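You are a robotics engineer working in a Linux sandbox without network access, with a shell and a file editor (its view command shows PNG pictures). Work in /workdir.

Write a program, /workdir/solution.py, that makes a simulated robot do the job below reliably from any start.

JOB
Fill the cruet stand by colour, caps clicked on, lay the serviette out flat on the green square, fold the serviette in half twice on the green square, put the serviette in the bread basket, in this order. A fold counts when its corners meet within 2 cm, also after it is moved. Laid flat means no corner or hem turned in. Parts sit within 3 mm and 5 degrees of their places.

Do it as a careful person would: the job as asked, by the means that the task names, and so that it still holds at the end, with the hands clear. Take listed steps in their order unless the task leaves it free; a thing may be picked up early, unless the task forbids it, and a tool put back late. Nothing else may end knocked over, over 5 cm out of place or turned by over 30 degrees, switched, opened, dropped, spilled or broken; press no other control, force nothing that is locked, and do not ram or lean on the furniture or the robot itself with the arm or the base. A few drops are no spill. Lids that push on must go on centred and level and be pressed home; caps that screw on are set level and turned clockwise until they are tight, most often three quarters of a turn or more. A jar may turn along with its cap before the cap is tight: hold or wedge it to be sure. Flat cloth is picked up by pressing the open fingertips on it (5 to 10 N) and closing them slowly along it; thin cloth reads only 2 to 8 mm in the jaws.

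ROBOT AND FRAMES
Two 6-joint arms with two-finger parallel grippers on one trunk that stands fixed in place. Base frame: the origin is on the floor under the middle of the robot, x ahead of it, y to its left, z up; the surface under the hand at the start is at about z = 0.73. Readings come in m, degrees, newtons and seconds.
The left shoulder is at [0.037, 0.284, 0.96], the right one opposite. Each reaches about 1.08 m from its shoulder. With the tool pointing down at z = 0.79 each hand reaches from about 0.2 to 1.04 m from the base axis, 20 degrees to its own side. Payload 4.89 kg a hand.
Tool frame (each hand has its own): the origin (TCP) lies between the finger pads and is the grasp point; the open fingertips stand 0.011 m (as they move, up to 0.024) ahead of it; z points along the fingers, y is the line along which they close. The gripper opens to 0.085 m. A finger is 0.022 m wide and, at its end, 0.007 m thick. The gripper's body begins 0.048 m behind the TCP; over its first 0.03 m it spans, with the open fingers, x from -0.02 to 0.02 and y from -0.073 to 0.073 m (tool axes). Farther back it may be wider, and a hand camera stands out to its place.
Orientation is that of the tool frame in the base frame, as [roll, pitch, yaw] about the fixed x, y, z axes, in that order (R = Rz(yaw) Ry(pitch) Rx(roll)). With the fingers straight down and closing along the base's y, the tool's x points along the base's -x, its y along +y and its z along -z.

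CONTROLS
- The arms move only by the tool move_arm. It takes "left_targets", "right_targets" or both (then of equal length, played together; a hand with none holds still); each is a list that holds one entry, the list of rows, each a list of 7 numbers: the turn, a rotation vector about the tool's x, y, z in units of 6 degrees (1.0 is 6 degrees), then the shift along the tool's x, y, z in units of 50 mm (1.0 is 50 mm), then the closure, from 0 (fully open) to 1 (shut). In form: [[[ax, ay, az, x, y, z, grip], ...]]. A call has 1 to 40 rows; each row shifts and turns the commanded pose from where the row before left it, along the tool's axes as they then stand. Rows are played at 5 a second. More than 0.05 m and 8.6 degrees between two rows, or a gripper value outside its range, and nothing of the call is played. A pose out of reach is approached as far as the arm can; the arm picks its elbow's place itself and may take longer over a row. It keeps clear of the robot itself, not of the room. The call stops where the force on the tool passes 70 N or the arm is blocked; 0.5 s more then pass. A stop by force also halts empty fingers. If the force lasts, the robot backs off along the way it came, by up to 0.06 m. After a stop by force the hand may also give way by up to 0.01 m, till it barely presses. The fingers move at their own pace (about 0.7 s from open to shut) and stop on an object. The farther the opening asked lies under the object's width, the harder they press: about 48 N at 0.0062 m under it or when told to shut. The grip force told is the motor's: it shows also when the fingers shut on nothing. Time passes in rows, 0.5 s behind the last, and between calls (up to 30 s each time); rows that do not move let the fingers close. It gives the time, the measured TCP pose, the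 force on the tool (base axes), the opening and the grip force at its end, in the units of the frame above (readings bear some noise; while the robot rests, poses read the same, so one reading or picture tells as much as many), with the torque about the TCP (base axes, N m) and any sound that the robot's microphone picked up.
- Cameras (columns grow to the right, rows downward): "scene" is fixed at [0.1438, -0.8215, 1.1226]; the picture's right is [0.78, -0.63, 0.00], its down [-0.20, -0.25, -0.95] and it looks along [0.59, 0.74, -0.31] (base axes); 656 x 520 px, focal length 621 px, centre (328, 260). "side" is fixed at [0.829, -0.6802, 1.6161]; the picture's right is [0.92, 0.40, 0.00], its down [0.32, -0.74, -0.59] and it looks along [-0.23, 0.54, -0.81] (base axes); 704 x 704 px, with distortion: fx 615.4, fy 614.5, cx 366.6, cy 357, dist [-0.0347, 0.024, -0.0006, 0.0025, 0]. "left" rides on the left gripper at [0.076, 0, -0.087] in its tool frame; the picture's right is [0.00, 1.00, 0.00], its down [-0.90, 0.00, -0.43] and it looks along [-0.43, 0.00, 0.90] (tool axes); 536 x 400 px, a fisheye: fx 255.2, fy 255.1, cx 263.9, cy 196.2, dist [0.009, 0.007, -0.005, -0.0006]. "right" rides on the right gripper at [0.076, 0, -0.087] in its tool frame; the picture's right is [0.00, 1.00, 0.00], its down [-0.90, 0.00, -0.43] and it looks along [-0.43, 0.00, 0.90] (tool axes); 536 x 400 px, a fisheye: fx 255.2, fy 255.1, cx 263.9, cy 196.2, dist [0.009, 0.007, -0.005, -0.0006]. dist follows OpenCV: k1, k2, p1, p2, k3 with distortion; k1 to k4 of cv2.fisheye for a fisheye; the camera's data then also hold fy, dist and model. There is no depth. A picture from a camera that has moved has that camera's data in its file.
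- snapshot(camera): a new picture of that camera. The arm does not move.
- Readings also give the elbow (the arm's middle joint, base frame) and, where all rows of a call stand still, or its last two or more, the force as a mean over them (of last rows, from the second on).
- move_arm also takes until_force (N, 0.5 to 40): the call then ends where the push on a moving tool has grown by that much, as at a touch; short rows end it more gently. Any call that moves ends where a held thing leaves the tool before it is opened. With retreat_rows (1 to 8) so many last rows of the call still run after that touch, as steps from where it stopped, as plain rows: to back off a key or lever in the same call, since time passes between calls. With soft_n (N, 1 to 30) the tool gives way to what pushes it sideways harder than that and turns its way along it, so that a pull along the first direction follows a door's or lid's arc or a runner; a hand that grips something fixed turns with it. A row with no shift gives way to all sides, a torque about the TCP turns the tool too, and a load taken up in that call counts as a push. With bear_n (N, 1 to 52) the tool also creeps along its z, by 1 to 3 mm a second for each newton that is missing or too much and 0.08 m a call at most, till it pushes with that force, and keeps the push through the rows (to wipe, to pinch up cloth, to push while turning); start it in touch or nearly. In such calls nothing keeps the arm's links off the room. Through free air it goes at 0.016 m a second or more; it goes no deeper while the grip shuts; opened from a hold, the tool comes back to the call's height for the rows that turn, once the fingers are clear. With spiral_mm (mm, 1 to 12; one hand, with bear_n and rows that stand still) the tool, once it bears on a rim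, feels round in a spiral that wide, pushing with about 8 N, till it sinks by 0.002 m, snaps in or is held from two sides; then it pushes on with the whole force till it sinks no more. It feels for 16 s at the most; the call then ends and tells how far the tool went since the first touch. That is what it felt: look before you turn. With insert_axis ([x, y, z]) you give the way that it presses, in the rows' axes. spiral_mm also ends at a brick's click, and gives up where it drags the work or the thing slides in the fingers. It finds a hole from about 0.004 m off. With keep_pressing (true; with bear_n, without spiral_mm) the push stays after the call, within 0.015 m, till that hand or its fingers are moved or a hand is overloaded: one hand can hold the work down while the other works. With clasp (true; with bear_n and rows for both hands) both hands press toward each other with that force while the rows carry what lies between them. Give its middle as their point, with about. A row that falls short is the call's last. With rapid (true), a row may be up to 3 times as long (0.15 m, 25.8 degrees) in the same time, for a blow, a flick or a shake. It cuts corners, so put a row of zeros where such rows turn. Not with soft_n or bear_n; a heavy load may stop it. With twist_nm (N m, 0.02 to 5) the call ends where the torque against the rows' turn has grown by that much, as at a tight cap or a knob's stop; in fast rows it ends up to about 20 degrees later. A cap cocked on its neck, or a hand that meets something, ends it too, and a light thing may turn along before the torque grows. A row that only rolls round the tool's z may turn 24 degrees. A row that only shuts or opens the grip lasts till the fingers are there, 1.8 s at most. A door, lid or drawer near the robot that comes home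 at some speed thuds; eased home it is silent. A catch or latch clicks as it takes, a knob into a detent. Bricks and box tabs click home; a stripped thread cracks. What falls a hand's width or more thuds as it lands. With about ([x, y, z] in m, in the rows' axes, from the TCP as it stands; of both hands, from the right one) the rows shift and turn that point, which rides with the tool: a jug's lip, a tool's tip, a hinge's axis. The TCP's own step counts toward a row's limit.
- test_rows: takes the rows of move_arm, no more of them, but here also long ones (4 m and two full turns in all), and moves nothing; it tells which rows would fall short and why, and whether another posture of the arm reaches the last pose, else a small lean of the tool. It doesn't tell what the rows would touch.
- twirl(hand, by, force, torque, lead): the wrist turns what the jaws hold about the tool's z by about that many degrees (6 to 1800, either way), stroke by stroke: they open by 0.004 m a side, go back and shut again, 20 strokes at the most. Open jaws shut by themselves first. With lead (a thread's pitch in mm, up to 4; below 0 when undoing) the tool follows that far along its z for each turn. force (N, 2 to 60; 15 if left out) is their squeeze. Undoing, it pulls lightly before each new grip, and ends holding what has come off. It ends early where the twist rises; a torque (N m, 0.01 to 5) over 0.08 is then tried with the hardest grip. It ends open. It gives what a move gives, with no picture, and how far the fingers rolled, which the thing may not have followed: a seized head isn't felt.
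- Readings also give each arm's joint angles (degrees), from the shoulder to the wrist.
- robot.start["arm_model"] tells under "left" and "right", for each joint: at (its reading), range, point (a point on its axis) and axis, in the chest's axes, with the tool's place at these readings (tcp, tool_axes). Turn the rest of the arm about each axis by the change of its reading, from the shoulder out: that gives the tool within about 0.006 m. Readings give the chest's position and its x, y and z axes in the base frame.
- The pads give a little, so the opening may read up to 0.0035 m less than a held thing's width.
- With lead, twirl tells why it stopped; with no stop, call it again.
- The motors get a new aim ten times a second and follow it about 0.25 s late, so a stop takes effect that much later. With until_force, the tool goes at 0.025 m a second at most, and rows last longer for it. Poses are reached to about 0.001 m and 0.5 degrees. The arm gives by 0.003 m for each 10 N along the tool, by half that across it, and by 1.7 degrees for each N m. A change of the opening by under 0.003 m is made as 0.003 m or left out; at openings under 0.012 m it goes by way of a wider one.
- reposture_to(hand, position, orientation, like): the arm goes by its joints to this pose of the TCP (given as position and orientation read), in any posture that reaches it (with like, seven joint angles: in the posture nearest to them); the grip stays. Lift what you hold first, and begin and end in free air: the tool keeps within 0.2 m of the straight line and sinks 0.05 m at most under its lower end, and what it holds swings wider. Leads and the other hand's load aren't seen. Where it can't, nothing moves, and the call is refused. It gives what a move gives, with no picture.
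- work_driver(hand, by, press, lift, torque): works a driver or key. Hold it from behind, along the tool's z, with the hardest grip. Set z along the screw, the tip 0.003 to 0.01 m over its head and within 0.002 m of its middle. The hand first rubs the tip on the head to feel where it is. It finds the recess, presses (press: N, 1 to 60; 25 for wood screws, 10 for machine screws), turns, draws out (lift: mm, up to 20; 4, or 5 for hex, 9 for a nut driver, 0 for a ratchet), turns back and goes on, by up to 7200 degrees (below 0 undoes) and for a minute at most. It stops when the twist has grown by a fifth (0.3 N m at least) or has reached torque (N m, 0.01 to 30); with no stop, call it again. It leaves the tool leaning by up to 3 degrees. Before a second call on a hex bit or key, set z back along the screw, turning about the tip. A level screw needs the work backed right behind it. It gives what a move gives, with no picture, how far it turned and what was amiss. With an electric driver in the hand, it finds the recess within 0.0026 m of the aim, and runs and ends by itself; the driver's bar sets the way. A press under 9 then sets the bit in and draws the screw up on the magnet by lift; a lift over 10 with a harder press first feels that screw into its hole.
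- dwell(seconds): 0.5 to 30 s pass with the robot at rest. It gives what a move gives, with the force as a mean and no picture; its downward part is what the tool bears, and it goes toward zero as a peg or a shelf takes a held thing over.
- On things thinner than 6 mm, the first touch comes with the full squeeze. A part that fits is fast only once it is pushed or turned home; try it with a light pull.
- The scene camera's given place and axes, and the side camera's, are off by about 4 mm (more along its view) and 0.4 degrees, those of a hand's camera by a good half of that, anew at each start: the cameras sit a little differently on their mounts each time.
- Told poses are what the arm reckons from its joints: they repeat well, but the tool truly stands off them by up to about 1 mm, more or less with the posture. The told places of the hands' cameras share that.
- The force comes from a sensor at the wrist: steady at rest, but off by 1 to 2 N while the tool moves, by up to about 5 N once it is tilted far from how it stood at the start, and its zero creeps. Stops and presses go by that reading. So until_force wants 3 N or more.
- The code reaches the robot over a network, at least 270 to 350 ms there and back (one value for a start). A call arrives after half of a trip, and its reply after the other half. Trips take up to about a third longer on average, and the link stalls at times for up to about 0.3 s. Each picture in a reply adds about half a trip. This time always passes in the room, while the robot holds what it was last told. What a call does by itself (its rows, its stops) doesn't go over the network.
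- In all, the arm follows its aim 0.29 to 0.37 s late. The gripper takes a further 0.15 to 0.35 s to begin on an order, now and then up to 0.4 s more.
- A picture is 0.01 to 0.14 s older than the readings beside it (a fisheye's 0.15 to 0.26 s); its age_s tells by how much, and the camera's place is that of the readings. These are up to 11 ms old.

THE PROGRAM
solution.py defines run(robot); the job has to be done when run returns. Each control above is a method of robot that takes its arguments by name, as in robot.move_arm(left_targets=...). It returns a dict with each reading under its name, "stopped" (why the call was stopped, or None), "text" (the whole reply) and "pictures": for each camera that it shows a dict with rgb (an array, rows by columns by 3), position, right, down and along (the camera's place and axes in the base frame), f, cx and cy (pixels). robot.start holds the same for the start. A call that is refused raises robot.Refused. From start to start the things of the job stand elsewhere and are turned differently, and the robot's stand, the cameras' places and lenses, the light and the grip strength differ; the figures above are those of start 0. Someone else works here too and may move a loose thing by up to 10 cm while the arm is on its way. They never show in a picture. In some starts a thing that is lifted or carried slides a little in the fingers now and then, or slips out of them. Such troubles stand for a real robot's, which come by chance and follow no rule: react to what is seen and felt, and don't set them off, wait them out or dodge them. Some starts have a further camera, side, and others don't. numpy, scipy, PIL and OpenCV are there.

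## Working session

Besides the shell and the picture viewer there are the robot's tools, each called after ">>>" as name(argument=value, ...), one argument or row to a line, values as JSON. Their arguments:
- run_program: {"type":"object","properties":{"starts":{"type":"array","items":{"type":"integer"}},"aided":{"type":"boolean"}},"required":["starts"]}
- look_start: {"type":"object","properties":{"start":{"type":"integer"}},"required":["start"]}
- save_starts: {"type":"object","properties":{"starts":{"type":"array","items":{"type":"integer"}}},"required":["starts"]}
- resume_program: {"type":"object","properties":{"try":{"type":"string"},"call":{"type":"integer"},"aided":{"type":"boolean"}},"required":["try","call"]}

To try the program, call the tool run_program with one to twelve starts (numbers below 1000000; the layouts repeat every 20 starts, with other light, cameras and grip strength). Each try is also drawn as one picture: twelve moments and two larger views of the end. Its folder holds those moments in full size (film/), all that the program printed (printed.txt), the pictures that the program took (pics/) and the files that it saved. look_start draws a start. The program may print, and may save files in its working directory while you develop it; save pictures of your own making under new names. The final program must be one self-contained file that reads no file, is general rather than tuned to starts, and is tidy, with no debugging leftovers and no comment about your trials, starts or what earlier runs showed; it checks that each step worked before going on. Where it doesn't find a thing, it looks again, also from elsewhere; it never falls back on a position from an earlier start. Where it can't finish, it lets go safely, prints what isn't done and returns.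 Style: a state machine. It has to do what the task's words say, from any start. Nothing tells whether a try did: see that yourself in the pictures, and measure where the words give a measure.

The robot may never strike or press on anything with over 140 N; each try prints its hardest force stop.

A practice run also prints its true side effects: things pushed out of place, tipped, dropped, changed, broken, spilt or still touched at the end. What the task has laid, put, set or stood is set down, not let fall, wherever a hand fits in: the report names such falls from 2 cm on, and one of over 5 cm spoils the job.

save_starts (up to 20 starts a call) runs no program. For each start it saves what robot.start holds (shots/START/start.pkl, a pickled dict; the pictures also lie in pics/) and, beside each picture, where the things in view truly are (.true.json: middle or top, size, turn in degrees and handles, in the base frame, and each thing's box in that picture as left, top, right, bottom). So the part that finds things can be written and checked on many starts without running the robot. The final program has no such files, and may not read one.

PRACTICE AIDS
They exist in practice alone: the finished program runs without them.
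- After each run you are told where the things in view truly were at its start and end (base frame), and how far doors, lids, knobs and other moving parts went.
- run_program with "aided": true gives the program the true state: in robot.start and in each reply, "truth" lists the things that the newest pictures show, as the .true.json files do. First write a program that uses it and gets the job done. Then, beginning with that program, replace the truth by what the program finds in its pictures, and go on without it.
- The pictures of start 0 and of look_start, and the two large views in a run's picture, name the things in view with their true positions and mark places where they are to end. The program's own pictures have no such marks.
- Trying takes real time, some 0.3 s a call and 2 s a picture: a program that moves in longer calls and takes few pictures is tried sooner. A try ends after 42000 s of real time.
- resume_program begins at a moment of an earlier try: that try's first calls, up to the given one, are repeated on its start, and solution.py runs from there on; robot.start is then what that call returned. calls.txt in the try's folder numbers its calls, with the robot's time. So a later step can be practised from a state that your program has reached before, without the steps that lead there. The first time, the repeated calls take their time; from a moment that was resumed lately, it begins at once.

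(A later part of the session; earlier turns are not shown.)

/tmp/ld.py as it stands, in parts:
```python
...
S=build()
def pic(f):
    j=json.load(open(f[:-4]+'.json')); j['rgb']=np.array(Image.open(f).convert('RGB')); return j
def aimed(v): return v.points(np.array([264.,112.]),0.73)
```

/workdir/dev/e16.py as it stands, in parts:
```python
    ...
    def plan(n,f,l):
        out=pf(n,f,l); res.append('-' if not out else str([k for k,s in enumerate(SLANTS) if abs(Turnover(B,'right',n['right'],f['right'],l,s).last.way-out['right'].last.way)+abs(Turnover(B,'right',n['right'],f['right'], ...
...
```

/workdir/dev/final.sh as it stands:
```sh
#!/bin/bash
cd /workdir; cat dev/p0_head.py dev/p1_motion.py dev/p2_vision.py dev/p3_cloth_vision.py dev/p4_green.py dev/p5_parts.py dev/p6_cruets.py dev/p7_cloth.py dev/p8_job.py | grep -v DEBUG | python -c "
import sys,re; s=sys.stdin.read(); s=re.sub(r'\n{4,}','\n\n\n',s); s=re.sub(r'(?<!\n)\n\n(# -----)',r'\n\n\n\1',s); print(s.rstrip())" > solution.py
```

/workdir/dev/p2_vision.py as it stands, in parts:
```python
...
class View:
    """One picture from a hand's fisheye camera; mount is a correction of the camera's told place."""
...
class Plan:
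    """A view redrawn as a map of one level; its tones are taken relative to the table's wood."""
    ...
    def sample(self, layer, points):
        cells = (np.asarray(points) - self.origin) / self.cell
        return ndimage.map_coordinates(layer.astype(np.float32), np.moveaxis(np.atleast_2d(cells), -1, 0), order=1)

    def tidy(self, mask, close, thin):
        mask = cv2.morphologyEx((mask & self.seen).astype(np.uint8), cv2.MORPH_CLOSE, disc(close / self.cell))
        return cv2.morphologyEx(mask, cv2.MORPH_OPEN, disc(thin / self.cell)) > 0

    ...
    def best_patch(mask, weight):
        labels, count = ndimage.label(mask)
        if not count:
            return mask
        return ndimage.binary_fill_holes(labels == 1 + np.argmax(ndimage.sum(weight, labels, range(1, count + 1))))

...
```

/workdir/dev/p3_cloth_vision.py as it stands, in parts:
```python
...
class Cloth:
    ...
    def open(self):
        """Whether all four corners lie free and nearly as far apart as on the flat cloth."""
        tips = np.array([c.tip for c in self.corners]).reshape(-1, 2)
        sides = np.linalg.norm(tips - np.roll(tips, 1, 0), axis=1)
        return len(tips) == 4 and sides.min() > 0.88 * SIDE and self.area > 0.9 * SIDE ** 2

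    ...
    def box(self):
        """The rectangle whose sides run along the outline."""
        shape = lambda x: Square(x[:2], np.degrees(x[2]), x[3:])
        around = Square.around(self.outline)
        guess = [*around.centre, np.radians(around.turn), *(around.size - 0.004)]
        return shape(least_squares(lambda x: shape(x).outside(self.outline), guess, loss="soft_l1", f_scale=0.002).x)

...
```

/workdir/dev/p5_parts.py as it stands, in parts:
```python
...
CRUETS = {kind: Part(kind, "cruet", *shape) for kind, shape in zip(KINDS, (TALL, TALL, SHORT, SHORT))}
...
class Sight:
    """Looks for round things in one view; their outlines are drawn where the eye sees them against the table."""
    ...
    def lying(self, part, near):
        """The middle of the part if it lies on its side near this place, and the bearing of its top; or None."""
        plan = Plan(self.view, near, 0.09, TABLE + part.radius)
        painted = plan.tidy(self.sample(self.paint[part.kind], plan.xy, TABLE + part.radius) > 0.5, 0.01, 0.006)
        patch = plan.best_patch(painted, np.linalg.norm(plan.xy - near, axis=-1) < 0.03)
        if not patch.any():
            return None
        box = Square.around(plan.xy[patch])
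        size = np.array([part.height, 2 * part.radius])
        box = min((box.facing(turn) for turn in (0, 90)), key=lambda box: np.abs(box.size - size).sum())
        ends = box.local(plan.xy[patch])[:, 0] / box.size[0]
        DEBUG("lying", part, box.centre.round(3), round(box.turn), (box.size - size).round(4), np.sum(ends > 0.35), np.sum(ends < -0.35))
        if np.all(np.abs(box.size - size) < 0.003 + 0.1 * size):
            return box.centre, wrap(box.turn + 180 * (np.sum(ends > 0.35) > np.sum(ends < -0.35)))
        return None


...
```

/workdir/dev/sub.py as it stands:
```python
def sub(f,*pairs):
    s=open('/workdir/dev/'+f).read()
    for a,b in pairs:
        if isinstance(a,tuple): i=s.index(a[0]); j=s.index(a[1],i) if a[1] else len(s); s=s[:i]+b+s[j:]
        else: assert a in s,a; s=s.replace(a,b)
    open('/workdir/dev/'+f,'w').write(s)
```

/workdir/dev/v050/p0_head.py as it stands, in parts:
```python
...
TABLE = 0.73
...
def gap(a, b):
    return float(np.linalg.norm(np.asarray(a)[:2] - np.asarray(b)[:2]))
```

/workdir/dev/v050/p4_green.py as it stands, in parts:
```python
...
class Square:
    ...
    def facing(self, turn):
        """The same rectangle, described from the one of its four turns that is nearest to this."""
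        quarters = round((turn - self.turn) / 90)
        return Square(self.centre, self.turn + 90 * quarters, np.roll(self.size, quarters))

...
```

```bash
cd /workdir/dev; cat p3_cloth_vision.py p4_green.py; cat /tmp/ld.py
```

```text
# ---------------------------------------------------------------- finding the serviette

SIDE = 0.294                # the serviette's side
MARGINS = (0.023, 0.033)    # from a hem to the first white line of its print, on opposite sides


@dataclass
class Corner:
    """A corner of the cloth's outline; ahead and behind lead along its hems, anticlockwise and clockwise."""
    tip: np.ndarray
    ahead: np.ndarray
    behind: np.ndarray
    blunt: float
    margins: tuple = (0.0, 0.0)
    match: float = 0.0
    height: float = 0.0

    @property
    def inward(self):
        return unit(self.ahead + self.behind)


@dataclass
class Tuck:
    """The fold of a corner or hem that is turned in: a point of it, the way out from it and the flap's depth."""
    foot: np.ndarray
    out: np.ndarray
    depth: float
    hides_corner: bool


class Cloth:
    """The serviette as seen from above: its patch, its outline and those of its own corners that lie free."""

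    def __init__(self, plan, table, second=None):
        self.plan, self.table = plan, table
        yellow = (plan.blue < np.where(plan.rgb[..., 1] > GLARE, -0.14, -0.3)) & (plan.green > 0) & (plan.green < 0.33)
        near = lambda layer: ndimage.maximum_filter(layer, int(0.013 / plan.cell) | 1)
        wood = near(plan.light * ((plan.green < 0.085) & (plan.blue > -0.1)))
        white = plan.light > 0.05 + wood * near(plan.green > 0.38)      # brighter than where wood blurs into green
        like = (plan.green - 0.2 * plan.blue > 0.085) & (plan.green < 0.34) & ((plan.blue < -0.12) | white)
        self.mask = plan.best_patch(plan.tidy(plan.tidy(like & table, 0.002, 0.004), 0.009, 0.005), yellow)
        self.area = self.mask.sum() * plan.cell ** 2
        self.found = (self.mask & yellow).sum() * plan.cell ** 2 > 0.002
        self.corners = []
        if not self.found:
            return
        self.points = plan.xy[self.mask]
        self.centre = self.points.mean(0)
        self.whole = plan.seen[ndimage.binary_dilation(self.mask, iterations=3)].all()
        self.outline = plan.outline(self.mask)
        self.wedges = list(self.find_wedges())
        for corner in self.wedges:
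            self.read_pattern(corner)
            if second is not None:
                corner.height = self.height_at(corner, second)
        self.corners = [c for c in self.wedges if c.match > 0.7 and c.height < 0.008 and c.blunt < 0.0105]

    def find_wedges(self):
        """Places where two straight stretches of the outline meet at about a right angle."""
        edge, span = self.outline, np.arange(8, 41)
        index = np.arange(len(edge))[:, None]
        sides = []
        for sign in (1, -1):
            stretch = edge[(index + sign * span) % len(edge)]
            middle = stretch.mean(1)
            way = np.einsum("k,ikj->ij", span - span.mean(), stretch)
            way /= np.linalg.norm(way, axis=1, keepdims=True)
            normal = np.stack([-way[:, 1], way[:, 0]], -1)
            sides.append((middle, way, np.einsum("ikj,ij->ik", stretch - middle[:, None], normal).std(1)))
        (a, ahead, rough_a), (b, behind, rough_b) = sides
        sine = ahead[:, 0] * behind[:, 1] - ahead[:, 1] * behind[:, 0]
        along = ((b - a)[:, 0] * behind[:, 1] - (b - a)[:, 1] * behind[:, 0]) / np.maximum(sine, 0.1)
        tips = a + along[:, None] * ahead
        blunt = np.linalg.norm(tips - edge, axis=1)
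        cost = np.where(sine > 0.88, blunt + 3 * (rough_a + rough_b), 1.0)
        for i in np.flatnonzero((cost == ndimage.minimum_filter1d(cost, 41, mode="wrap")) & (cost < 0.016)):
            yield Corner(tips[i], ahead[i], behind[i], blunt[i])

    def read_pattern(self, corner):
        """Compares the corner's print with that of the cloth's own corners."""
        steps = np.arange(0.005, 0.048, 0.0015)
        from_ahead, from_behind = np.meshgrid(steps, steps, indexing="ij")
        grid = corner.tip + from_behind[..., None] * corner.ahead + from_ahead[..., None] * corner.behind
        white = self.plan.sample(self.plan.blue, grid)
        white = unit((white - white.mean()).ravel())
        tried = [m + d for m in MARGINS for d in (-0.003, -0.0015, 0, 0.0015, 0.003)]
        for one, two in itertools.product(tried, tried):
            lines = np.exp(-((from_ahead - one) / 0.005) ** 2) + np.exp(-((from_behind - two) / 0.005) ** 2)
            match = white @ unit((lines - lines.mean()).ravel())
            if match > corner.match:
                corner.match, corner.margins = match, (one, two)

    def height_at(self, corner, second):
        """The corner's height over the table, from its shift between two views."""
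        steps = np.arange(-0.004, 0.04, 0.0015)
        grid = corner.tip + steps[:, None, None] * corner.ahead + steps[None, :, None] * corner.behind
        eye = self.plan.view.eye
        if second.sample(second.seen, grid).min() < 0.5:
            return 0.0
        look = lambda plan, where: np.stack([plan.sample(t, where) for t in (plan.green, plan.blue)])
        here, heights = look(self.plan, grid), np.arange(-0.004, 0.035, 0.001)
        unlike = [(look(second, grid + (eye - second.view.eye)[:2] * h / (eye[2] - TABLE - h)) - here).std((1, 2)).sum()
                  for h in heights]
        return float(heights[np.argmin(unlike)])

    @property
    def open(self):
        """Whether all four corners lie free and nearly as far apart as on the flat cloth."""
        tips = np.array([c.tip for c in self.corners]).reshape(-1, 2)
        sides = np.linalg.norm(tips - np.roll(tips, 1, 0), axis=1)
        return len(tips) == 4 and sides.min() > 0.88 * SIDE and self.area > 0.9 * SIDE ** 2

    def flat(self, within):
        """Whether it lies as a full square with no corner or hem turned in."""
        if not self.open:
            return False
        tips, ideal = self.squared()
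        square = Square(ideal.mean(0), bearing(ideal[1] - ideal[0]), (SIDE, SIDE))
        return (self.area > 0.98 * SIDE ** 2 and np.linalg.norm(tips - ideal, axis=1).max() < within
                and square.outside(self.outline).min() > -max(within, 0.009))

    def full_square(self):
        """The square of the whole cloth, laid so that its sides run along as much of the outline as they can."""
        squares = []
        for turn in Square.around(self.outline).turn + np.arange(-10, 11):
            axes = np.array([heading(turn), heading(turn + 90)])
            low, high = np.percentile(self.outline @ axes.T, (3, 97), axis=0)
            centres = itertools.product(*zip(low + SIDE / 2, high - SIDE / 2))
            squares += [Square(centre @ axes, turn, (SIDE, SIDE)) for centre in centres]
        return max(squares, key=lambda square: np.exp(-(square.outside(self.outline) / 0.004) ** 2).sum())

    def tucks(self, opposite=False):
        """For each corner of the full square (or of that which lacks the opposite hems), the edge that cuts most off it."""
        square = self.full_square()
        if opposite:
            square.centre = 2 * Square.around(self.outline).centre - square.centre
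        hull = cv2.approxPolyDP(cv2.convexHull(np.float32(self.outline * 1000)), 1.5, True)[:, 0] / 1000
        edges = [(a, b, -across(unit(b - a))) for a, b in zip(hull, np.roll(hull, -1, 0)) if gap(a, b) > 0.014]
        for signs in itertools.product((1, -1), repeat=2):
            tip = square.point(*signs * square.size / 2)
            a, b, out = max(edges, key=lambda edge: (tip - edge[0]) @ edge[2])
            foot = a + np.clip((tip - a) @ across(out), 0, gap(a, b)) * across(out)
            yield Tuck(foot, out, (tip - a) @ out, all(gap(corner.tip, foot) > 0.04 for corner in self.corners))

    def squared(self):
        """The four corners, and those of the true square that lies closest to them."""
        tips = np.array([c.tip for c in self.corners])
        middle = tips.mean(0)
        turn = bearing(sum(heading(bearing(tip - middle) - 90 * k) for k, tip in enumerate(tips)))
        return tips, np.array([middle + SIDE / np.sqrt(2) * heading(turn + 90 * k) for k in range(4)])

    def box(self):
        """The rectangle whose sides run along the outline."""
        shape = lambda x: Square(x[:2], np.degrees(x[2]), x[3:])
        around = Square.around(self.outline)
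        guess = [*around.centre, np.radians(around.turn), *(around.size - 0.004)]
        return shape(least_squares(lambda x: shape(x).outside(self.outline), guess, loss="soft_l1", f_scale=0.002).x)

    def core(self, depth):
        """The places on the cloth that lie at least so far inside its outline."""
        inside = ndimage.distance_transform_edt(self.mask) * self.plan.cell
        return self.plan.xy[inside >= min(depth, inside.max())]

    def rim(self, way, depth):
        """The last place so far inside the outline on the line from the cloth's middle along way."""
        core = self.core(depth) - self.centre
        return self.centre + core[np.argmax(core @ way - 3 * np.abs(core @ across(way)))]

    def ends(self, forward):
        """The corners of a rectangular outline as seen along a bearing: the near pair and the far pair, by hand."""
        box = self.box().facing(forward)
        local, pairs = box.local(self.outline), ({}, {})
        for (pair, end), hand in itertools.product(zip(pairs, (-1, 1)), HANDS):
            signs = np.array([end, SIGN[hand]])
            beside = np.abs(box.size / 2 - local * signs - 0.025) < 0.015
            extents = [(local * signs)[beside[:, 1 - k] & (local[:, k] * signs[k] > 0), k] for k in (0, 1)]
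            pair[hand] = box.point(*signs * [np.median(e) if len(e) else box.size[k] / 2 for k, e in enumerate(extents)])
        return pairs

    def roughness(self):
        """How far the outline strays from its rectangle."""
        return np.abs(self.box().outside(self.outline)).max()

    def folded(self, layers):
        """Whether the outline is the clean rectangle of two or four layers whose edges meet."""
        box = self.box()
        off = box.outside(self.outline)
        narrow, long = sorted(box.size)
        if layers == 2:
            return 0.138 < narrow < 0.155 and 0.285 < long < 0.308 and -0.009 < off.min() and np.percentile(off, 98) < 0.009
        return 0.136 < narrow and long < 0.16 and -0.013 < off.min() and off.max() < 0.009

    def hems(self):
        """Pairs of free corners that belong to the same hem, in anticlockwise order."""
        for a, b in itertools.permutations(self.corners, 2):
            way = unit(b.tip - a.tip)
            aligned = min(a.ahead @ way, -b.behind @ way) > 0.78
            same_print = abs(a.margins[0] - b.margins[1]) < 0.0065
            if aligned and same_print and 0.10 < gap(a.tip, b.tip) < SIDE + 0.015:
                yield a, b

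    def part_hems(self, shortest):
        """The same for a free corner and the place where one of its hems stops running straight."""
        for corner, sign in itertools.product(self.corners, (1, -1)):
            first = np.argmin(np.linalg.norm(self.outline - corner.tip, axis=1))
            run = self.outline[(first + sign * np.arange(10, 290)) % len(self.outline)] - corner.tip
            chords = [chord for k, chord in enumerate(run) if np.abs(run[:k + 1] @ across(unit(chord))).max() < 0.012
                      and unit(chord) @ (corner.ahead if sign > 0 else corner.behind) > 0.85]
            if chords and np.linalg.norm(chords[-1]) > shortest:
                way = unit(chords[-1])
                hems = (sign * across(way), -way)[::sign]
                end = Corner(corner.tip + chords[-1], *hems, 0.0, match=np.linalg.norm(chords[-1]) / SIDE)
                if self.plan.sample(self.mask, end.tip + np.outer((0.025, 0.055), end.inward)).min() > 0.5:
                    yield (corner, end)[::sign]


# ---------------------------------------------------------------- finding the green square and the basket

BASKET = 0.2                # the side of the basket's rim
RIM = TABLE + 0.04


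class Square:
    """A level rectangle: its middle, its turn and its sides along and across that turn."""

    def __init__(self, centre, turn, size):
        self.centre, self.turn, self.size = np.array(centre, float), float(turn), np.array(size, float)
        self.axes = np.array([heading(turn), heading(turn + 90)])

    @classmethod
    def around(cls, points):
        centre, size, turn = cv2.minAreaRect(np.float32(points * 1000))
        size = size if abs(wrap(turn, 180)) < 45 else size[::-1]
        return cls(np.array(centre) / 1000, wrap(turn, 90), np.array(size) / 1000)

    def facing(self, turn):
        """The same rectangle, described from the one of its four turns that is nearest to this."""
        quarters = round((turn - self.turn) / 90)
        return Square(self.centre, self.turn + 90 * quarters, np.roll(self.size, quarters))

    def point(self, along, aside):
        return self.centre + np.array([along, aside]) @ self.axes

    def local(self, points):
        return (points - self.centre) @ self.axes.T

    def outside(self, points):
        """How far points lie outside the rectangle; below zero inside it."""
        return (np.abs(self.local(points)) - self.size / 2).max(-1)


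def green_patch(plan):
    like = (plan.green > 0.34) & (plan.green < 0.75) & (plan.blue > -0.08) & (plan.blue < 0.36)
    mask = plan.tidy(like, 0.006, 0.02)
    return plan.best_patch(mask, mask)


def green_edges(view, square):
    """The pixels at which the square's green gives way to wood."""
    plan = Plan(view, square.centre, 0.3, TABLE)
    steps, found = np.arange(-0.014, 0.0141, 0.0005), []
    for quarter in range(4):
        out = heading(square.turn + 90 * quarter)
        for aside in np.linspace(-0.43, 0.43, 24) * square.size.mean():
            line = square.centre + aside * across(out) + (square.size[quarter % 2] / 2 + steps)[:, None] * out
            tone = plan.sample(plan.green, line)
            inner, outer = tone[:8].mean(), tone[-8:].mean()
            if plan.sample(plan.seen, line).min() > 0.5 and inner > 0.34 and abs(outer) < 0.07:
                red = plan.sample(plan.rgb[..., 0], line)
                share = np.clip((red - red[-8:].mean()) / (red[:8].mean() - red[-8:].mean()), -0.2, 1.2)
                rough = int(np.clip(np.sum(tone > (inner + outer) / 2), 10, len(steps) - 10))
                found.append(line[0] + out * 0.0005 * (rough - 10.5 + share[rough - 10:rough + 10].sum()))
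    return view.showing(np.reshape(found, (-1, 2)))


def wood_before(view, square):
    """How far the table reaches on from the square's middle towards the robot."""
    plan = Plan(view, square.centre, 0.4, TABLE, 0.002)
    runs = square.size[0] / 2 + np.arange(0.012, 0.2, 0.001)
    lines = np.array([[square.point(-run, aside) for run in runs] for aside in np.linspace(-0.1, 0.1, 21)])
    tone = np.stack([plan.sample(layer, lines) for layer in (plan.green, plan.blue, 0.5 * plan.light)], -1)
    unlike = np.median(np.linalg.norm(tone - tone[:, :6].mean(1, keepdims=True), axis=-1), 0)
    return runs[np.argmax(unlike > 0.18)]


def basket_in(view, around):
    """The square patch of wicker, a little yellower than the table, that is the basket; or None."""
    plan = Plan(view, around, 0.4, RIM, 0.004)
    blue, green = (cv2.GaussianBlur(tone, (0, 0), 1.2) for tone in (plan.blue, plan.green))
    wicker = np.float32(ramp(green - blue, 0.03, 0.08) * (green - blue < 0.24) * (np.abs(green) < 0.1) * plan.seen)
    offsets = plan.cell * (np.moveaxis(np.indices((81, 81)), 0, -1) - 40)
    best, found = 0.6, None
    for turn in np.arange(-45, 45, 1.5):
        outside = Square((0, 0), turn, (BASKET, BASKET)).outside(offsets)
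        inner, border = np.float32(outside < -0.004), np.float32((outside > 0) & (outside < 0.02))
        score = cv2.filter2D(wicker, -1, inner / inner.sum() - border / border.sum(), borderType=cv2.BORDER_CONSTANT)
        if score.max() > best:
            best, found = score.max(), Square(plan.xy.reshape(-1, 2)[score.argmax()], turn, (BASKET, BASKET))
    return found

import json,sys,glob,importlib; sys.path.insert(0,'/workdir')
import numpy as np, cv2
from PIL import Image
def build():
    import types
    src=''.join(open(f'/workdir/dev/{p}.py').read() for p in 'p0_head p1_motion p2_vision p3_cloth_vision p4_green p5_parts p6_cruets p7_cloth p8_job'.split())
    m=types.ModuleType('S'); sys.modules['S']=m; m.DEBUG=lambda *a:None; exec(compile(src,'S','exec'),m.__dict__); return m
S=build()
def pic(f):
    j=json.load(open(f[:-4]+'.json')); j['rgb']=np.array(Image.open(f).convert('RGB')); return j
def aimed(v): return v.points(np.array([264.,112.]),0.73)
```

```bash
cd /workdir; dev/final.sh; python -c "import solution"; awk 'length>125' solution.py; wc -l solution.py; ls runs | tail -20; cat runs/050_start221/printed.txt; tail -40 runs/050_start221/calls.txt
```

```text
    like = np.where(cut[..., 1], np.abs(blue - 0.05) < 0.17, np.abs(blue + 0.06) < 0.18) & (cut[..., 0] | (np.abs(green) < 0.1))
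2167 solution.py
048_start214
048_start215
048_start216
048_start217
048_start218
048_start219
049_start214
050_start220
050_start221
050_start222
050_start223
050_start224
050_start225
050_start226
050_start227
050_start228
050_start229
050_start230
050_start231
051_start226
Stopped, as the salt cruet is not to be seen on the table. Not done: the salt cruet is not in its place; the pepper cruet is not in its place; the oil cap is not in its place; the vinegar cap is not in its place; the salt cap is not in its place; the pepper cap is not in its place; the serviette is not laid flat on the green square; the serviette is not folded once; the serviette is not folded twice; the serviette is not in the basket.
64 187.5 s move_arm
65 189.3 s move_arm
66 190.8 s move_arm
67 195.1 s move_arm
68 195.5 s snapshot
69 198.4 s move_arm
70 198.7 s snapshot
71 205.0 s move_arm
72 205.3 s snapshot
73 209.5 s move_arm
74 209.9 s snapshot
75 214.1 s move_arm
76 214.4 s snapshot
77 219.3 s move_arm
78 219.7 s snapshot
79 222.3 s move_arm
80 222.6 s snapshot
81 225.2 s move_arm
82 225.5 s snapshot
83 237.2 s move_arm
84 237.5 s snapshot
85 254.6 s move_arm
86 254.9 s snapshot
87 274.2 s move_arm
88 274.6 s snapshot
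89 296.8 s move_arm
90 297.1 s snapshot
91 327.7 s move_arm
92 328.0 s snapshot
93 332.2 s move_arm
94 332.6 s snapshot
95 337.0 s move_arm
96 337.3 s snapshot
97 341.5 s move_arm
98 341.9 s snapshot
99 346.1 s move_arm
100 346.4 s snapshot
101 350.6 s move_arm
102 350.9 s snapshot
103 354.4 s move_arm
```

```bash
cd /workdir; python - <<'E'
from PIL import Image
import numpy as np
ims=[Image.open(f'runs/050_start221/pics/{k}_right.png').convert('RGB') for k in (120,122,129,131)]
W=Image.new('RGB',(536*2,400*2))
for i,m in enumerate(ims): W.paste(m,((i%2)*536,(i//2)*400))
W.save('/tmp/l221.png')
E
```

```text
(no output)
```

View /tmp/l221.png

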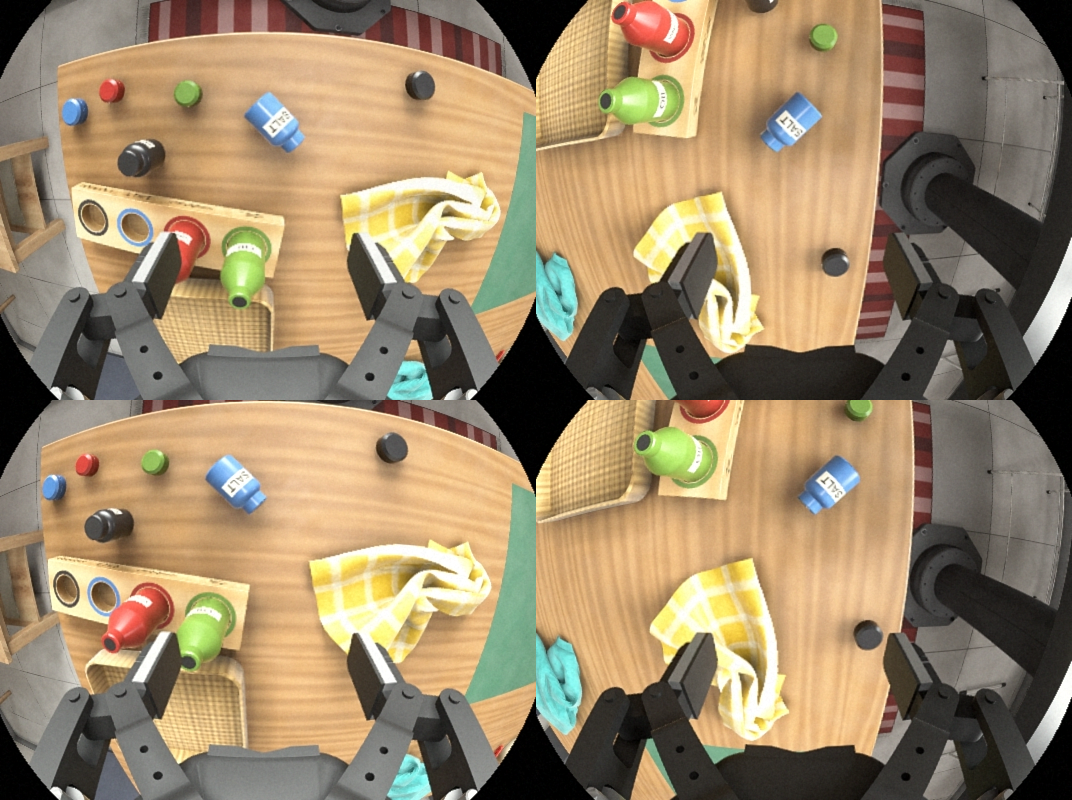

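```bash
cd /workdir/dev; python - <<'E'
from sub import sub
sub('p5_parts.py',('''        painted = plan.tidy(self.sample(self.paint[part.kind], plan.xy, TABLE + part.radius) > 0.5, 0.01, 0.006)
        patch = plan.best_patch(painted, np.linalg.norm(plan.xy - near, axis=-1) < 0.03)
''','''        painted, bare = (self.sample(layer, plan.xy, TABLE + part.radius) > 0.5 for layer in (self.paint[part.kind], self.bare))
        painted = plan.tidy(painted, 0.003, 0.003)
        label = plan.tidy(painted, 0.04, 0.001) & ~bare
        patch = plan.best_patch(plan.tidy(painted | label, 0.008, 0.006), np.linalg.norm(plan.xy - near, axis=-1) < 0.03)
'''))
sub('p2_vision.py',('''    like = np.where(cut[..., 1], np.abs(blue - 0.05) < 0.17, np.abs(blue + 0.06) < 0.18) & (cut[..., 0] | (np.abs(green) < 0.1))
''','''    like = np.where(cut[..., 1], np.abs(blue - 0.05) < 0.17, np.abs(blue + 0.06) < 0.18)
    like &= cut[..., 0] | (np.abs(green) < 0.1)
'''))
E
cat > /tmp/ly.py <<'E'
from ld import *
S.DEBUG=print
for k in (120,122,129,131):
    v=S.View(pic(f'/workdir/runs/050_start221/pics/{k}_right.png'))
    print(k,S.Sight(v).lying(S.CRUETS['salt'],np.array([0.567,-0.265])+[0.01,-0.01]))
E
cd /tmp; python ly.py; cd /workdir; grep -l "^.*lying" runs/*/log.txt runs/*/printed.txt 2>/dev/null | head -20; grep -h "lying" runs/*/log.txt | head -40
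```

```text
lying salt cruet [ 0.565 -0.265] -45 [-0.0239  0.0219] 214 151
120 None
lying salt cruet [ 0.566 -0.267] 44 [ 0.0016 -0.0024] 172 255
122 (array([ 0.56607556, -0.2669043 ]), np.float64(43.602821350097656))
lying salt cruet [ 0.564 -0.267] -45 [-0.0239  0.024 ] 197 180
129 None
lying salt cruet [ 0.564 -0.268] 44 [ 0.0032 -0.0026] 194 229
131 (array([ 0.56431348, -0.26827728]), np.float64(43.53120422363281))
runs/032_start160/log.txt
runs/032_start161/log.txt
runs/032_start162/log.txt
runs/032_start163/log.txt
runs/032_start164/log.txt
runs/032_start165/log.txt
runs/032_start166/log.txt
runs/032_start167/log.txt
runs/048_start211/log.txt
runs/048_start214/log.txt
runs/049_start214/log.txt
DO find_lying call 185
  D lying pepper cap [ 0.567 -0.013] 35 [0.0157 0.026 ] 225 146
  D lying pepper cap [ 0.568 -0.015] 34 [0.0155 0.0247] 224 142
  D lying pepper cap [ 0.425 -0.344] 90 [-0.005  0.054] 98 141
  D lying pepper cap [ 0.425 -0.201] 0 [0.067 0.065] 138 1192
DO find_lying call 54
  D lying salt cruet [ 0.56  -0.195] 83 [ 0.0018 -0.0019] 239 161
  D lying salt cruet [ 0.56  -0.194] 82 [ 0.0026 -0.0012] 259 170
DO find_lying call 54
  D lying salt cruet [ 0.546 -0.231] 88 [ 0.0031 -0.0016] 251 176
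  D lying salt cruet [ 0.546 -0.231] 88 [ 0.0022 -0.0014] 257 191
DO find_lying call 52
  D lying salt cruet [ 0.564 -0.06 ] 63 [ 0.0009 -0.0018] 264 168
  D lying salt cruet [ 0.565 -0.058] 63 [ 0.0022 -0.0009] 275 183
DO find_lying call 103
  D lying salt cap [ 0.565 -0.082] 117 [ 0.0003 -0.0016] 76 77
  D lying salt cap [ 0.565 -0.081] 113 [ 0.0008 -0.0005] 72 71
DO find_lying call 136
  D lying salt cap [ 0.753 -0.1  ] 90 [0.013 0.   ] 93 82
DO find_lying call 52
  D lying oil cruet [ 0.532 -0.096] 94 [0.0024 0.0065] 600 239
  D lying oil cruet [ 0.524 -0.084] 94 [0.0089 0.0221] 705 489
DO find_lying call 54
  D lying salt cruet [ 0.542 -0.2  ] 72 [ 0.0019 -0.0014] 260 173
  D lying salt cruet [ 0.542 -0.2  ] 72 [ 0.0026 -0.0008] 267 178
DO find_lying call 264
DO find_lying call 52
  D lying oil cruet [ 0.619 -0.201] 124 [-0.0481 -0.0042] 79 136
  D lying oil cruet [ 0.528 -0.171] 99 [-0.0634 -0.0236] 37 52
  D lying oil cruet [0.674 0.075] 0 [-0.039 -0.011] 272 125
  D lying oil cruet [ 0.52  -0.102] 87 [-0.0547 -0.0224] 77 49
DO find_lying call 135
  D lying pepper cap [ 0.567 -0.158] 29 [0.0151 0.0258] 221 145
  D lying pepper cap [ 0.643 -0.105] -6 [0.0263 0.039 ] 334 56
  D lying pepper cap [ 0.641 -0.104] 84 [0.0458 0.0056] 122 73
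  D lying pepper cap [ 0.741 -0.439] -20 [ 0.0012 -0.0106] 33 27
DO find_lying call 39
  D lying oil cruet [ 0.551 -0.528] -45 [-0.0505  0.0088] 187 207
  D lying oil cruet [0.541 0.08 ] 0 [-0.044 -0.007] 274 79
  D lying oil cruet [0.583 0.094] 0 [-0.016  0.026] 746 185
```

```bash
cd /workdir/dev; python - <<'E'
from sub import sub
sub('p5_parts.py',("box.facing(turn) for turn in (0, 90)","box.facing(box.turn + turn) for turn in (0, 90)"))
E
cd /tmp; python ly.py; cd /workdir; grep -n "facing(" dev/p[3-8]_[a-z]*.py | grep -v "old\|p5a"; for f in $(grep -l "lying" runs/*/log.txt); do echo == $f; grep -B1 -A1 "lying" $f | cut -c1-200 | head -24; done
```

```text
lying salt cruet [ 0.565 -0.265] 45 [ 0.0009 -0.0029] 167 251
120 (array([ 0.56525   , -0.26475003]), np.float64(45.0))
lying salt cruet [ 0.566 -0.267] 44 [ 0.0016 -0.0024] 172 255
122 (array([ 0.56607556, -0.2669043 ]), np.float64(43.602821350097656))
lying salt cruet [ 0.564 -0.267] 45 [ 0.003  -0.0029] 184 229
129 (array([ 0.56400006, -0.26700003]), np.float64(45.0))
lying salt cruet [ 0.564 -0.268] 44 [ 0.0032 -0.0026] 194 229
131 (array([ 0.56431348, -0.26827728]), np.float64(43.53120422363281))
dev/p3_cloth_vision.py:172:        box = self.box().facing(forward)
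dev/p4_green.py:20:    def facing(self, turn):
dev/p5_parts.py:131:        box = min((box.facing(box.turn + turn) for turn in (0, 90)), key=lambda box: np.abs(box.size - size).sum())
dev/p7_cloth.py:343:            out = heading(green.facing(bearing(tips[pair].mean(0) - tips.mean(0))).turn)
dev/p7_cloth.py:678:        box = cloth.box().facing(green.turn + self.loose)
dev/p7_cloth.py:698:            box = box.facing(green.turn)
dev/p7_cloth.py:700:        box = box.facing(green.turn + self.loose + 135)
== runs/032_start160/log.txt
STATE raise_part call 185 {'centre': [0.749, -0.571, 0.022], 'tilt': 90}
DO find_lying call 185
#186 t2197 c640.5 mv   R[0.644, -0.0344, 0.8943] F[1.1, -0.3, 0.5] w0.0852
#187 t2201 c640.5 snapshot {'camera': 'right'} 
  D lying pepper cap [ 0.567 -0.013] 35 [0.0157 0.026 ] 225 146
#188 t2208 c642.9 mv   R[0.6241, 0.0021, 0.894] F[0.4, -0.2, 0.5] w0.0852
#189 t2211 c642.9 snapshot {'camera': 'right'} 
  D lying pepper cap [ 0.568 -0.015] 34 [0.0155 0.0247] 224 142
#190 t2224 c646.7 mv   R[0.5371, -0.3343, 0.8942] F[0.5, 0.5, 0.2] w0.0852
#191 t2227 c646.7 snapshot {'camera': 'right'} 
  D lying pepper cap [ 0.425 -0.344] 90 [-0.005  0.054] 98 141
#192 t2234 c649.5 mv   R[0.5367, -0.2421, 0.8943] F[0.3, -0.2, 0.0] w0.0852
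#193 t2236 c649.5 snapshot {'camera': 'right'} 
  D lying pepper cap [ 0.425 -0.201] 0 [0.067 0.065] 138 1192
Traceback (most recent call last):
== runs/032_start161/log.txt
STATE raise_part call 54 {'centre': [0.56, -0.194, 0.747], 'tilt': 91}
DO find_lying call 54
#55 t592 c184.0 mv   R[0.6295, -0.1816, 0.8936] F[0.3, -0.1, 0.6] w0.084 stops so far: 1, the hardest at 81 N
#56 t595 c184.0 snapshot {'camera': 'right'} 
  D lying salt cruet [ 0.56  -0.195] 83 [ 0.0018 -0.0019] 239 161
#57 t609 c188.7 mv   R[0.5593, -0.1301, 0.8948] F[0.1, 0.0, 0.0] w0.084 stops so far: 1, the hardest at 81 N
#58 t612 c188.7 snapshot {'camera': 'right'} 
  D lying salt cruet [ 0.56  -0.194] 82 [ 0.0026 -0.0012] 259 170
#59 t635 c195.9 mv   R[0.5604, -0.1948, 0.7979] F[-0.1, 0.6, 0.8] w0.0541 stops so far: 1, the hardest at 81 N
== runs/032_start162/log.txt
STATE raise_part call 54 {'centre': [0.546, -0.23, 0.747], 'tilt': 91}
DO find_lying call 54
#55 t574 c180.5 mv   R[0.6119, -0.2425, 0.8945] F[-0.1, 0.4, 0.1] w0.0851
#56 t576 c180.5 snapshot {'camera': 'right'} 
  D lying salt cruet [ 0.546 -0.231] 88 [ 0.0031 -0.0016] 251 176
#57 t585 c184.8 mv   R[0.5461, -0.1661, 0.894] F[0.3, -0.1, 0.7] w0.0851
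#58 t586 c184.8 snapshot {'camera': 'right'} 
  D lying salt cruet [ 0.546 -0.231] 88 [ 0.0022 -0.0014] 257 191
#59 t605 c191.6 mv   R[0.5464, -0.2306, 0.7977] F[0.0, 0.3, 0.7] w0.0544
== runs/032_start163/log.txt
STATE raise_part call 52 {'centre': [0.566, -0.059, 0.748], 'tilt': 90}
DO find_lying call 52
#53 t519 c162.0 mv   R[0.6574, -0.0435, 0.8944] F[0.4, -0.2, 1.2] w0.0847
#54 t522 c162.0 snapshot {'camera': 'right'} 
  D lying salt cruet [ 0.564 -0.06 ] 63 [ 0.0009 -0.0018] 264 168
#55 t530 c166.4 mv   R[0.5652, 0.0052, 0.8946] F[0.5, -0.2, -0.9] w0.0847
#56 t532 c166.4 snapshot {'camera': 'right'} 
  D lying salt cruet [ 0.565 -0.058] 63 [ 0.0022 -0.0009] 275 183
#57 t547 c174.0 mv   R[0.5637, -0.0588, 0.7973] F[-0.5, 0.3, 0.2] w0.0545
--
STATE raise_part call 103 {'centre': [0.566, -0.082, 0.747], 'tilt': 89}
DO find_lying call 103
#104 t1108 c314.3 mv   R[0.6381, -0.0758, 0.8942] F[0.4, -0.2, 1.2] w0.0853
#105 t1111 c314.3 snapshot {'camera': 'right'} 
  D lying salt cap [ 0.565 -0.082] 117 [ 0.0003 -0.0016] 76 77
#106 t1122 c318.8 mv   R[0.5648, -0.0165, 0.8939] F[0.2, 0.1, -0.1] w0.0853
#107 t1124 c318.8 snapshot {'camera': 'right'} 
  D lying salt cap [ 0.565 -0.081] 113 [ 0.0008 -0.0005] 72 71
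#108 t1139 c325.2 mv   R[0.5656, -0.0817, 0.7982] F[0.0, -0.3, 0.7] w0.0519
--
STATE raise_part call 136 {'centre': [0.753, -0.1, 0.752], 'tilt': 38}
DO find_lying call 136
#137 t1837 c449.9 mv   R[0.821, -0.099, 0.8946] F[0.3, 0.5, 0.6] w0.0847
#138 t1840 c449.9 snapshot {'camera': 'right'} 
== runs/032_start164/log.txt
STATE raise_part call 52 {'centre': [0.534, -0.085, 0.751], 'tilt': 90}
DO find_lying call 52
#53 t583 c177.3 mv   R[0.6105, -0.137, 0.8949] F[0.6, 0.1, 0.1] w0.0833
#54 t586 c177.3 snapshot {'camera': 'right'} 
  D lying oil cruet [ 0.532 -0.096] 94 [0.0024 0.0065] 600 239
#55 t595 c182.0 mv   R[0.5317, -0.0314, 0.8951] F[0.7, 0.2, -0.1] w0.0833
#56 t597 c182.0 snapshot {'camera': 'right'} 
  D lying oil cruet [ 0.524 -0.084] 94 [0.0089 0.0221] 705 489
#57 t614 c188.7 mv   R[0.5314, -0.0829, 0.7973] F[0.3, -0.4, 0.1] w0.0607
== runs/032_start165/log.txt
STATE raise_part call 54 {'centre': [0.542, -0.201, 0.747], 'tilt': 91}
DO find_lying call 54
#55 t551 c170.3 mv   R[0.6058, -0.2103, 0.8947] F[-0.5, 0.7, -0.4] w0.0851 stops so far: 1, the hardest at 72 N
#56 t554 c170.3 snapshot {'camera': 'right'} 
  D lying salt cruet [ 0.542 -0.2  ] 72 [ 0.0019 -0.0014] 260 173
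#57 t562 c174.8 mv   R[0.542, -0.1348, 0.8946] F[0.2, -0.3, -0.8] w0.0851 stops so far: 1, the hardest at 72 N
#58 t564 c174.8 snapshot {'camera': 'right'} 
  D lying salt cruet [ 0.542 -0.2  ] 72 [ 0.0026 -0.0008] 267 178
#59 t580 c182.3 mv   R[0.5427, -0.2009, 0.7969] F[0.0, -0.4, -0.4] w0.0541 stops so far: 1, the hardest at 72 N
--
STATE raise_part call 264 {'centre': [0.709, -0.444, 0.747], 'tilt': 0}
DO find_lying call 264
Traceback (most recent call last):
== runs/032_start166/log.txt
STATE raise_part call 52 {'centre': [0.433, -0.153, 0.75], 'tilt': 90}
DO find_lying call 52
#53 t614 c188.7 mv   R[0.6842, -0.2156, 0.8944] F[0.5, -0.2, 0.0] w0.0836
#54 t618 c188.7 snapshot {'camera': 'right'} 
  D lying oil cruet [ 0.619 -0.201] 124 [-0.0481 -0.0042] 79 136
#55 t626 c191.6 mv   R[0.5883, -0.164, 0.8947] F[0.7, -0.6, 0.3] w0.0836
#56 t629 c191.6 snapshot {'camera': 'right'} 
  D lying oil cruet [ 0.528 -0.171] 99 [-0.0634 -0.0236] 37 52
#57 t642 c195.1 mv   R[0.6809, 0.0552, 0.8933] F[0.5, -1.1, 0.7] w0.0836
#58 t645 c195.1 snapshot {'camera': 'right'} 
  D lying oil cruet [0.674 0.075] 0 [-0.039 -0.011] 272 125
#59 t654 c198.3 mv   R[0.583, -0.124, 0.8954] F[0.4, -0.8, 0.0] w0.0836
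#60 t657 c198.3 snapshot {'camera': 'right'} 
  D lying oil cruet [ 0.52  -0.102] 87 [-0.0547 -0.0224] 77 49
Traceback (most recent call last):
== runs/032_start167/log.txt
STATE raise_part call 135 {'centre': [0.746, -0.55, 0.747], 'tilt': 110}
DO find_lying call 135
#136 t1669 c496.0 mv   R[0.6425, -0.1725, 0.8937] F[0.2, -0.4, -0.1] w0.0851 stops so far: 2, the hardest at 70 N
#137 t1671 c496.0 snapshot {'camera': 'right'} 
  D lying pepper cap [ 0.567 -0.158] 29 [0.0151 0.0258] 221 145
#138 t1676 c498.6 mv   R[0.6992, -0.1234, 0.8942] F[-0.1, 0.1, -0.5] w0.0851 stops so far: 2, the hardest at 70 N
#139 t1678 c498.6 snapshot {'camera': 'right'} 
  D lying pepper cap [ 0.643 -0.105] -6 [0.0263 0.039 ] 334 56
#140 t1682 c501.0 mv   R[0.7343, -0.1003, 0.8942] F[-0.1, 0.1, -0.7] w0.0851 stops so far: 2, the hardest at 70 N
#141 t1684 c501.0 snapshot {'camera': 'right'} 
  D lying pepper cap [ 0.641 -0.104] 84 [0.0458 0.0056] 122 73
#142 t1691 c504.8 mv   R[0.8075, -0.4434, 0.8947] F[0.1, 0.3, -0.6] w0.0851 stops so far: 2, the hardest at 70 N
#143 t1694 c504.8 snapshot {'camera': 'right'} 
  D lying pepper cap [ 0.741 -0.439] -20 [ 0.0012 -0.0106] 33 27
Traceback (most recent call last):
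== runs/048_start211/log.txt
STATE raise_part oil cruet call 39
DO find_lying call 39
#40 t764 c192.9 mv   R[0.6212, -0.5554, 0.8953] F[0.1, 0.4, -0.8] w0.0851
#41 t767 c192.9 snapshot {'camera': 'right'} 
  D lying oil cruet [ 0.551 -0.528] -45 [-0.0505  0.0088] 187 207
#42 t782 c198.1 mv   R[0.5418, 0.0944, 0.8934] F[0.1, -0.1, -0.3] w0.0851
#43 t785 c198.1 snapshot {'camera': 'right'} 
  D lying oil cruet [0.541 0.08 ] 0 [-0.044 -0.007] 274 79
#44 t794 c200.7 mv   R[0.6006, 0.0656, 0.8941] F[0.1, 0.5, -1.0] w0.0851
#45 t797 c200.7 snapshot {'camera': 'right'} 
  D lying oil cruet [0.583 0.094] 0 [-0.016  0.026] 746 185
#46 t812 c205.5 mv   R[0.6184, -0.5146, 0.8951] F[0.1, 0.5, -1.1] w0.0851
#47 t816 c205.5 snapshot {'camera': 'right'} 
  D lying oil cruet [ 0.551 -0.537] 0 [-0.051  0.009] 200 200
#48 t829 c210.5 mv   R[0.8363, 0.0467, 0.9011] F[-0.3, -0.3, -0.3] w0.0851
#49 t832 c210.5 snapshot {'camera': 'right'} 
  D lying oil cruet [0.802 0.134] 30 [-0.089  -0.0209] 26 17
Traceback (most recent call last):
== runs/048_start214/log.txt
STATE raise_part pepper cap call 243
DO find_lying call 243
#244 t2588 c629.4 mv   R[0.5635, -0.5972, 0.8951] F[0.5, 0.7, 1.4] w0.0853 hardest press of base, trunk or arm so far: 74 N stops so far: 2
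#245 t2591 c629.4 snapshot {'camera': 'right'} 
  D lying pepper cap [ 0.499 -0.667] 90 [0.021 0.147] 904 1080
#246 t2597 c631.9 mv   R[0.6397, -0.5978, 0.894] F[0.1, 0.5, 1.2] w0.0853 hardest press of base, trunk or arm so far: 74 N stops so far: 2
#247 t2600 c631.9 snapshot {'camera': 'right'} 
  D lying pepper cap [ 0.575 -0.668] 90 [0.02  0.147] 1080 1080
#248 t2605 c634.2 mv   R[0.6792, -0.597, 0.895] F[0.7, 0.5, 1.4] w0.0853 hardest press of base, trunk or arm so far: 74 N stops so far: 2
#249 t2608 c634.2 snapshot {'camera': 'right'} 
  D lying pepper cap [ 0.615 -0.667] 90 [0.021 0.147] 1037 1080
#250 t2614 c636.5 mv   R[0.7194, -0.5974, 0.894] F[0.5, 0.2, 1.2] w0.0853 hardest press of base, trunk or arm so far: 74 N stops so far: 2
#251 t2616 c636.5 snapshot {'camera': 'right'} 
  D lying pepper cap [ 0.655 -0.667] 90 [0.021 0.147] 1021 1080
#252 t2630 c641.3 mv   R[0.8376, -0.0522, 0.8956] F[0.5, 0.7, 1.2] w0.0853 hardest press of base, trunk or arm so far: 74 N stops so far: 2
#253 t2632 c641.3 snapshot {'camera': 'right'} 
  D lying pepper cap [ 0.778 -0.046] 90 [ 0.012 -0.001] 76 87
Traceback (most recent call last):
== runs/049_start214/log.txt
#25 t238 c496.4 snapshot {'camera': 'right'} 
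  D lying pepper cap [ 0.494 -0.414] 0 [ 0.011 -0.003] 79 78
#26 t254 c500.9 mv   R[0.4943, -0.348, 0.8943] F[0.1, 0.6, 0.8] w0.0853
```

```bash
cd /workdir; ls runs/032_start164/pics | head -50 | tr '\n' ' '; ls runs/032_start164; cat > /tmp/ly2.py <<'E'
from ld import *
import os
S.DEBUG=lambda *a: None
cases=[('032_start161','salt',(0.56,-0.194),'cruet'),('032_start162','salt',(0.546,-0.23),'cruet'),('032_start163','salt',(0.566,-0.059),'cruet'),('032_start163','salt',(0.566,-0.082),'cap'),('032_start164','oil',(0.534,-0.085),'cruet'),('032_start165','salt',(0.542,-0.201),'cruet'),('032_start166','oil',(0.433,-0.153),'cruet')]
tiles=[]
for run,kind,xy,name in cases:
    part=(S.CRUETS if name=='cruet' else S.CAPS)[kind]
    for f in sorted(glob.glob(f'/workdir/runs/{run}/pics/*_right.png')):
        p=pic(f); v=S.View(p)
        if abs(v.eye[2]-0.73-0.26)>0.02 or S.gap(aimed(v),xy)>0.12: continue
        log=[]; S.DEBUG=lambda *a: log.append(a)
        r=S.Sight(v).lying(part,np.array(xy))
        print(run,os.path.basename(f),part,None if r is None else (np.round((r[0]-xy)*1e3),round(r[1])),log and log[0][2:])
        pl=S.Plan(v,np.array(xy),0.09,0.75); t=pl.rgb.clip(0,255).astype(np.uint8).copy(); cv2.putText(t,run[-3:]+' '+os.path.basename(f)[:3]+(' ok' if r else ' no'),(2,12),0,0.45,(0,0,0)); tiles.append(t)
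n=8
while len(tiles)%n: tiles.append(np.zeros_like(tiles[0]))
Image.fromarray(np.vstack([np.hstack(tiles[i:i+n]) for i in range(0,len(tiles),n)])).save('/tmp/ly2.png')
E
cd /tmp; python ly2.py
```

```text
000_left.json 000_left.png 000_right.json 000_right.png 000_scene.json 000_scene.png 000_side.json 000_side.png 004_left.json 004_left.png 006_left.json 006_left.png 009_left.json 009_left.png 011_left.json 011_left.png 022_right.json 022_right.png 024_right.json 024_right.png 027_right.json 027_right.png 029_right.json 029_right.png 032_right.json 032_right.png 035_right.json 035_right.png 037_right.json 037_right.png 040_right.json 040_right.png 043_right.json 043_right.png 054_right.json 054_right.png 057_right.json 057_right.png 059_right.json 059_right.png 062_right.json 062_right.png 065_right.json 065_right.png 068_right.json 068_right.png 071_right.json 071_right.png 074_right.json 074_right.png calls.txt
film
film.png
log.txt
pics
printed.txt
shown.json
solution.py
032_start161 076_right.png salt cruet (array([-1.,  2.]), -98) (array([ 0.559, -0.192]), 82, array([ 0.0016, -0.0019]), np.int64(243), np.int64(161))
032_start161 078_right.png salt cruet (array([-3., -1.]), -99) (array([ 0.557, -0.195]), 81, array([ 0.0019, -0.0012]), np.int64(255), np.int64(175))
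032_start162 076_right.png salt cruet (array([ 2., -3.]), -92) (array([ 0.548, -0.233]), 88, array([ 0.0031, -0.0015]), np.int64(254), np.int64(180))
032_start162 078_right.png salt cruet (array([2., 1.]), -92) (array([ 0.548, -0.229]), 88, array([ 0.0023, -0.0013]), np.int64(262), np.int64(191))
032_start163 075_right.png salt cruet (array([-4.,  0.]), -117) (array([ 0.562, -0.059]), 63, array([ 0.0018, -0.0009]), np.int64(275), np.int64(185))
032_start163 077_right.png salt cruet (array([-2., -1.]), -117) (array([ 0.564, -0.06 ]), 63, array([ 0.0031, -0.0005]), np.int64(270), np.int64(192))
032_start163 137_right.png salt cruet None (array([ 0.564, -0.08 ]), 27, array([-0.0246, -0.0152]), np.int64(72), np.int64(80))
032_start163 139_right.png salt cruet None (array([ 0.564, -0.083]), 27, array([-0.0237, -0.0148]), np.int64(73), np.int64(77))
032_start163 075_right.png salt cap None (array([ 0.562, -0.059]), -27, array([0.0151, 0.0248]), np.int64(211), np.int64(202))
032_start163 077_right.png salt cap None (array([ 0.564, -0.06 ]), -27, array([0.0155, 0.027 ]), np.int64(229), np.int64(205))
032_start163 137_right.png salt cap (array([-2.,  2.]), 117) (array([ 0.564, -0.08 ]), 117, array([ 0.0008, -0.0016]), np.int64(71), np.int64(75))
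032_start163 139_right.png salt cap (array([-2., -1.]), 117) (array([ 0.564, -0.083]), 117, array([ 0.0012, -0.0007]), np.int64(62), np.int64(85))
032_start164 074_right.png oil cruet None (array([ 0.502, -0.085]), 0, array([0.014 , 0.1397]), np.int64(1599), np.int64(675))
032_start164 076_right.png oil cruet None (array([ 0.516, -0.09 ]), 93, array([0.0223, 0.0429]), np.int64(956), np.int64(304))
032_start165 076_right.png salt cruet (array([-1., -2.]), -108) (array([ 0.541, -0.203]), 72, array([ 0.0026, -0.0011]), np.int64(263), np.int64(183))
032_start165 078_right.png salt cruet (array([ 4., -0.]), -108) (array([ 0.546, -0.201]), 72, array([ 0.0032, -0.0005]), np.int64(259), np.int64(194))
032_start166 077_right.png oil cruet (array([-3.,  5.]), -119) (array([ 0.43 , -0.148]), 61, array([-0.0061,  0.0029]), np.int64(570), np.int64(152))
032_start166 081_right.png oil cruet (array([-6., -1.]), -118) (array([ 0.427, -0.154]), 62, array([0.0034, 0.0018]), np.int64(635), np.int64(211))
```

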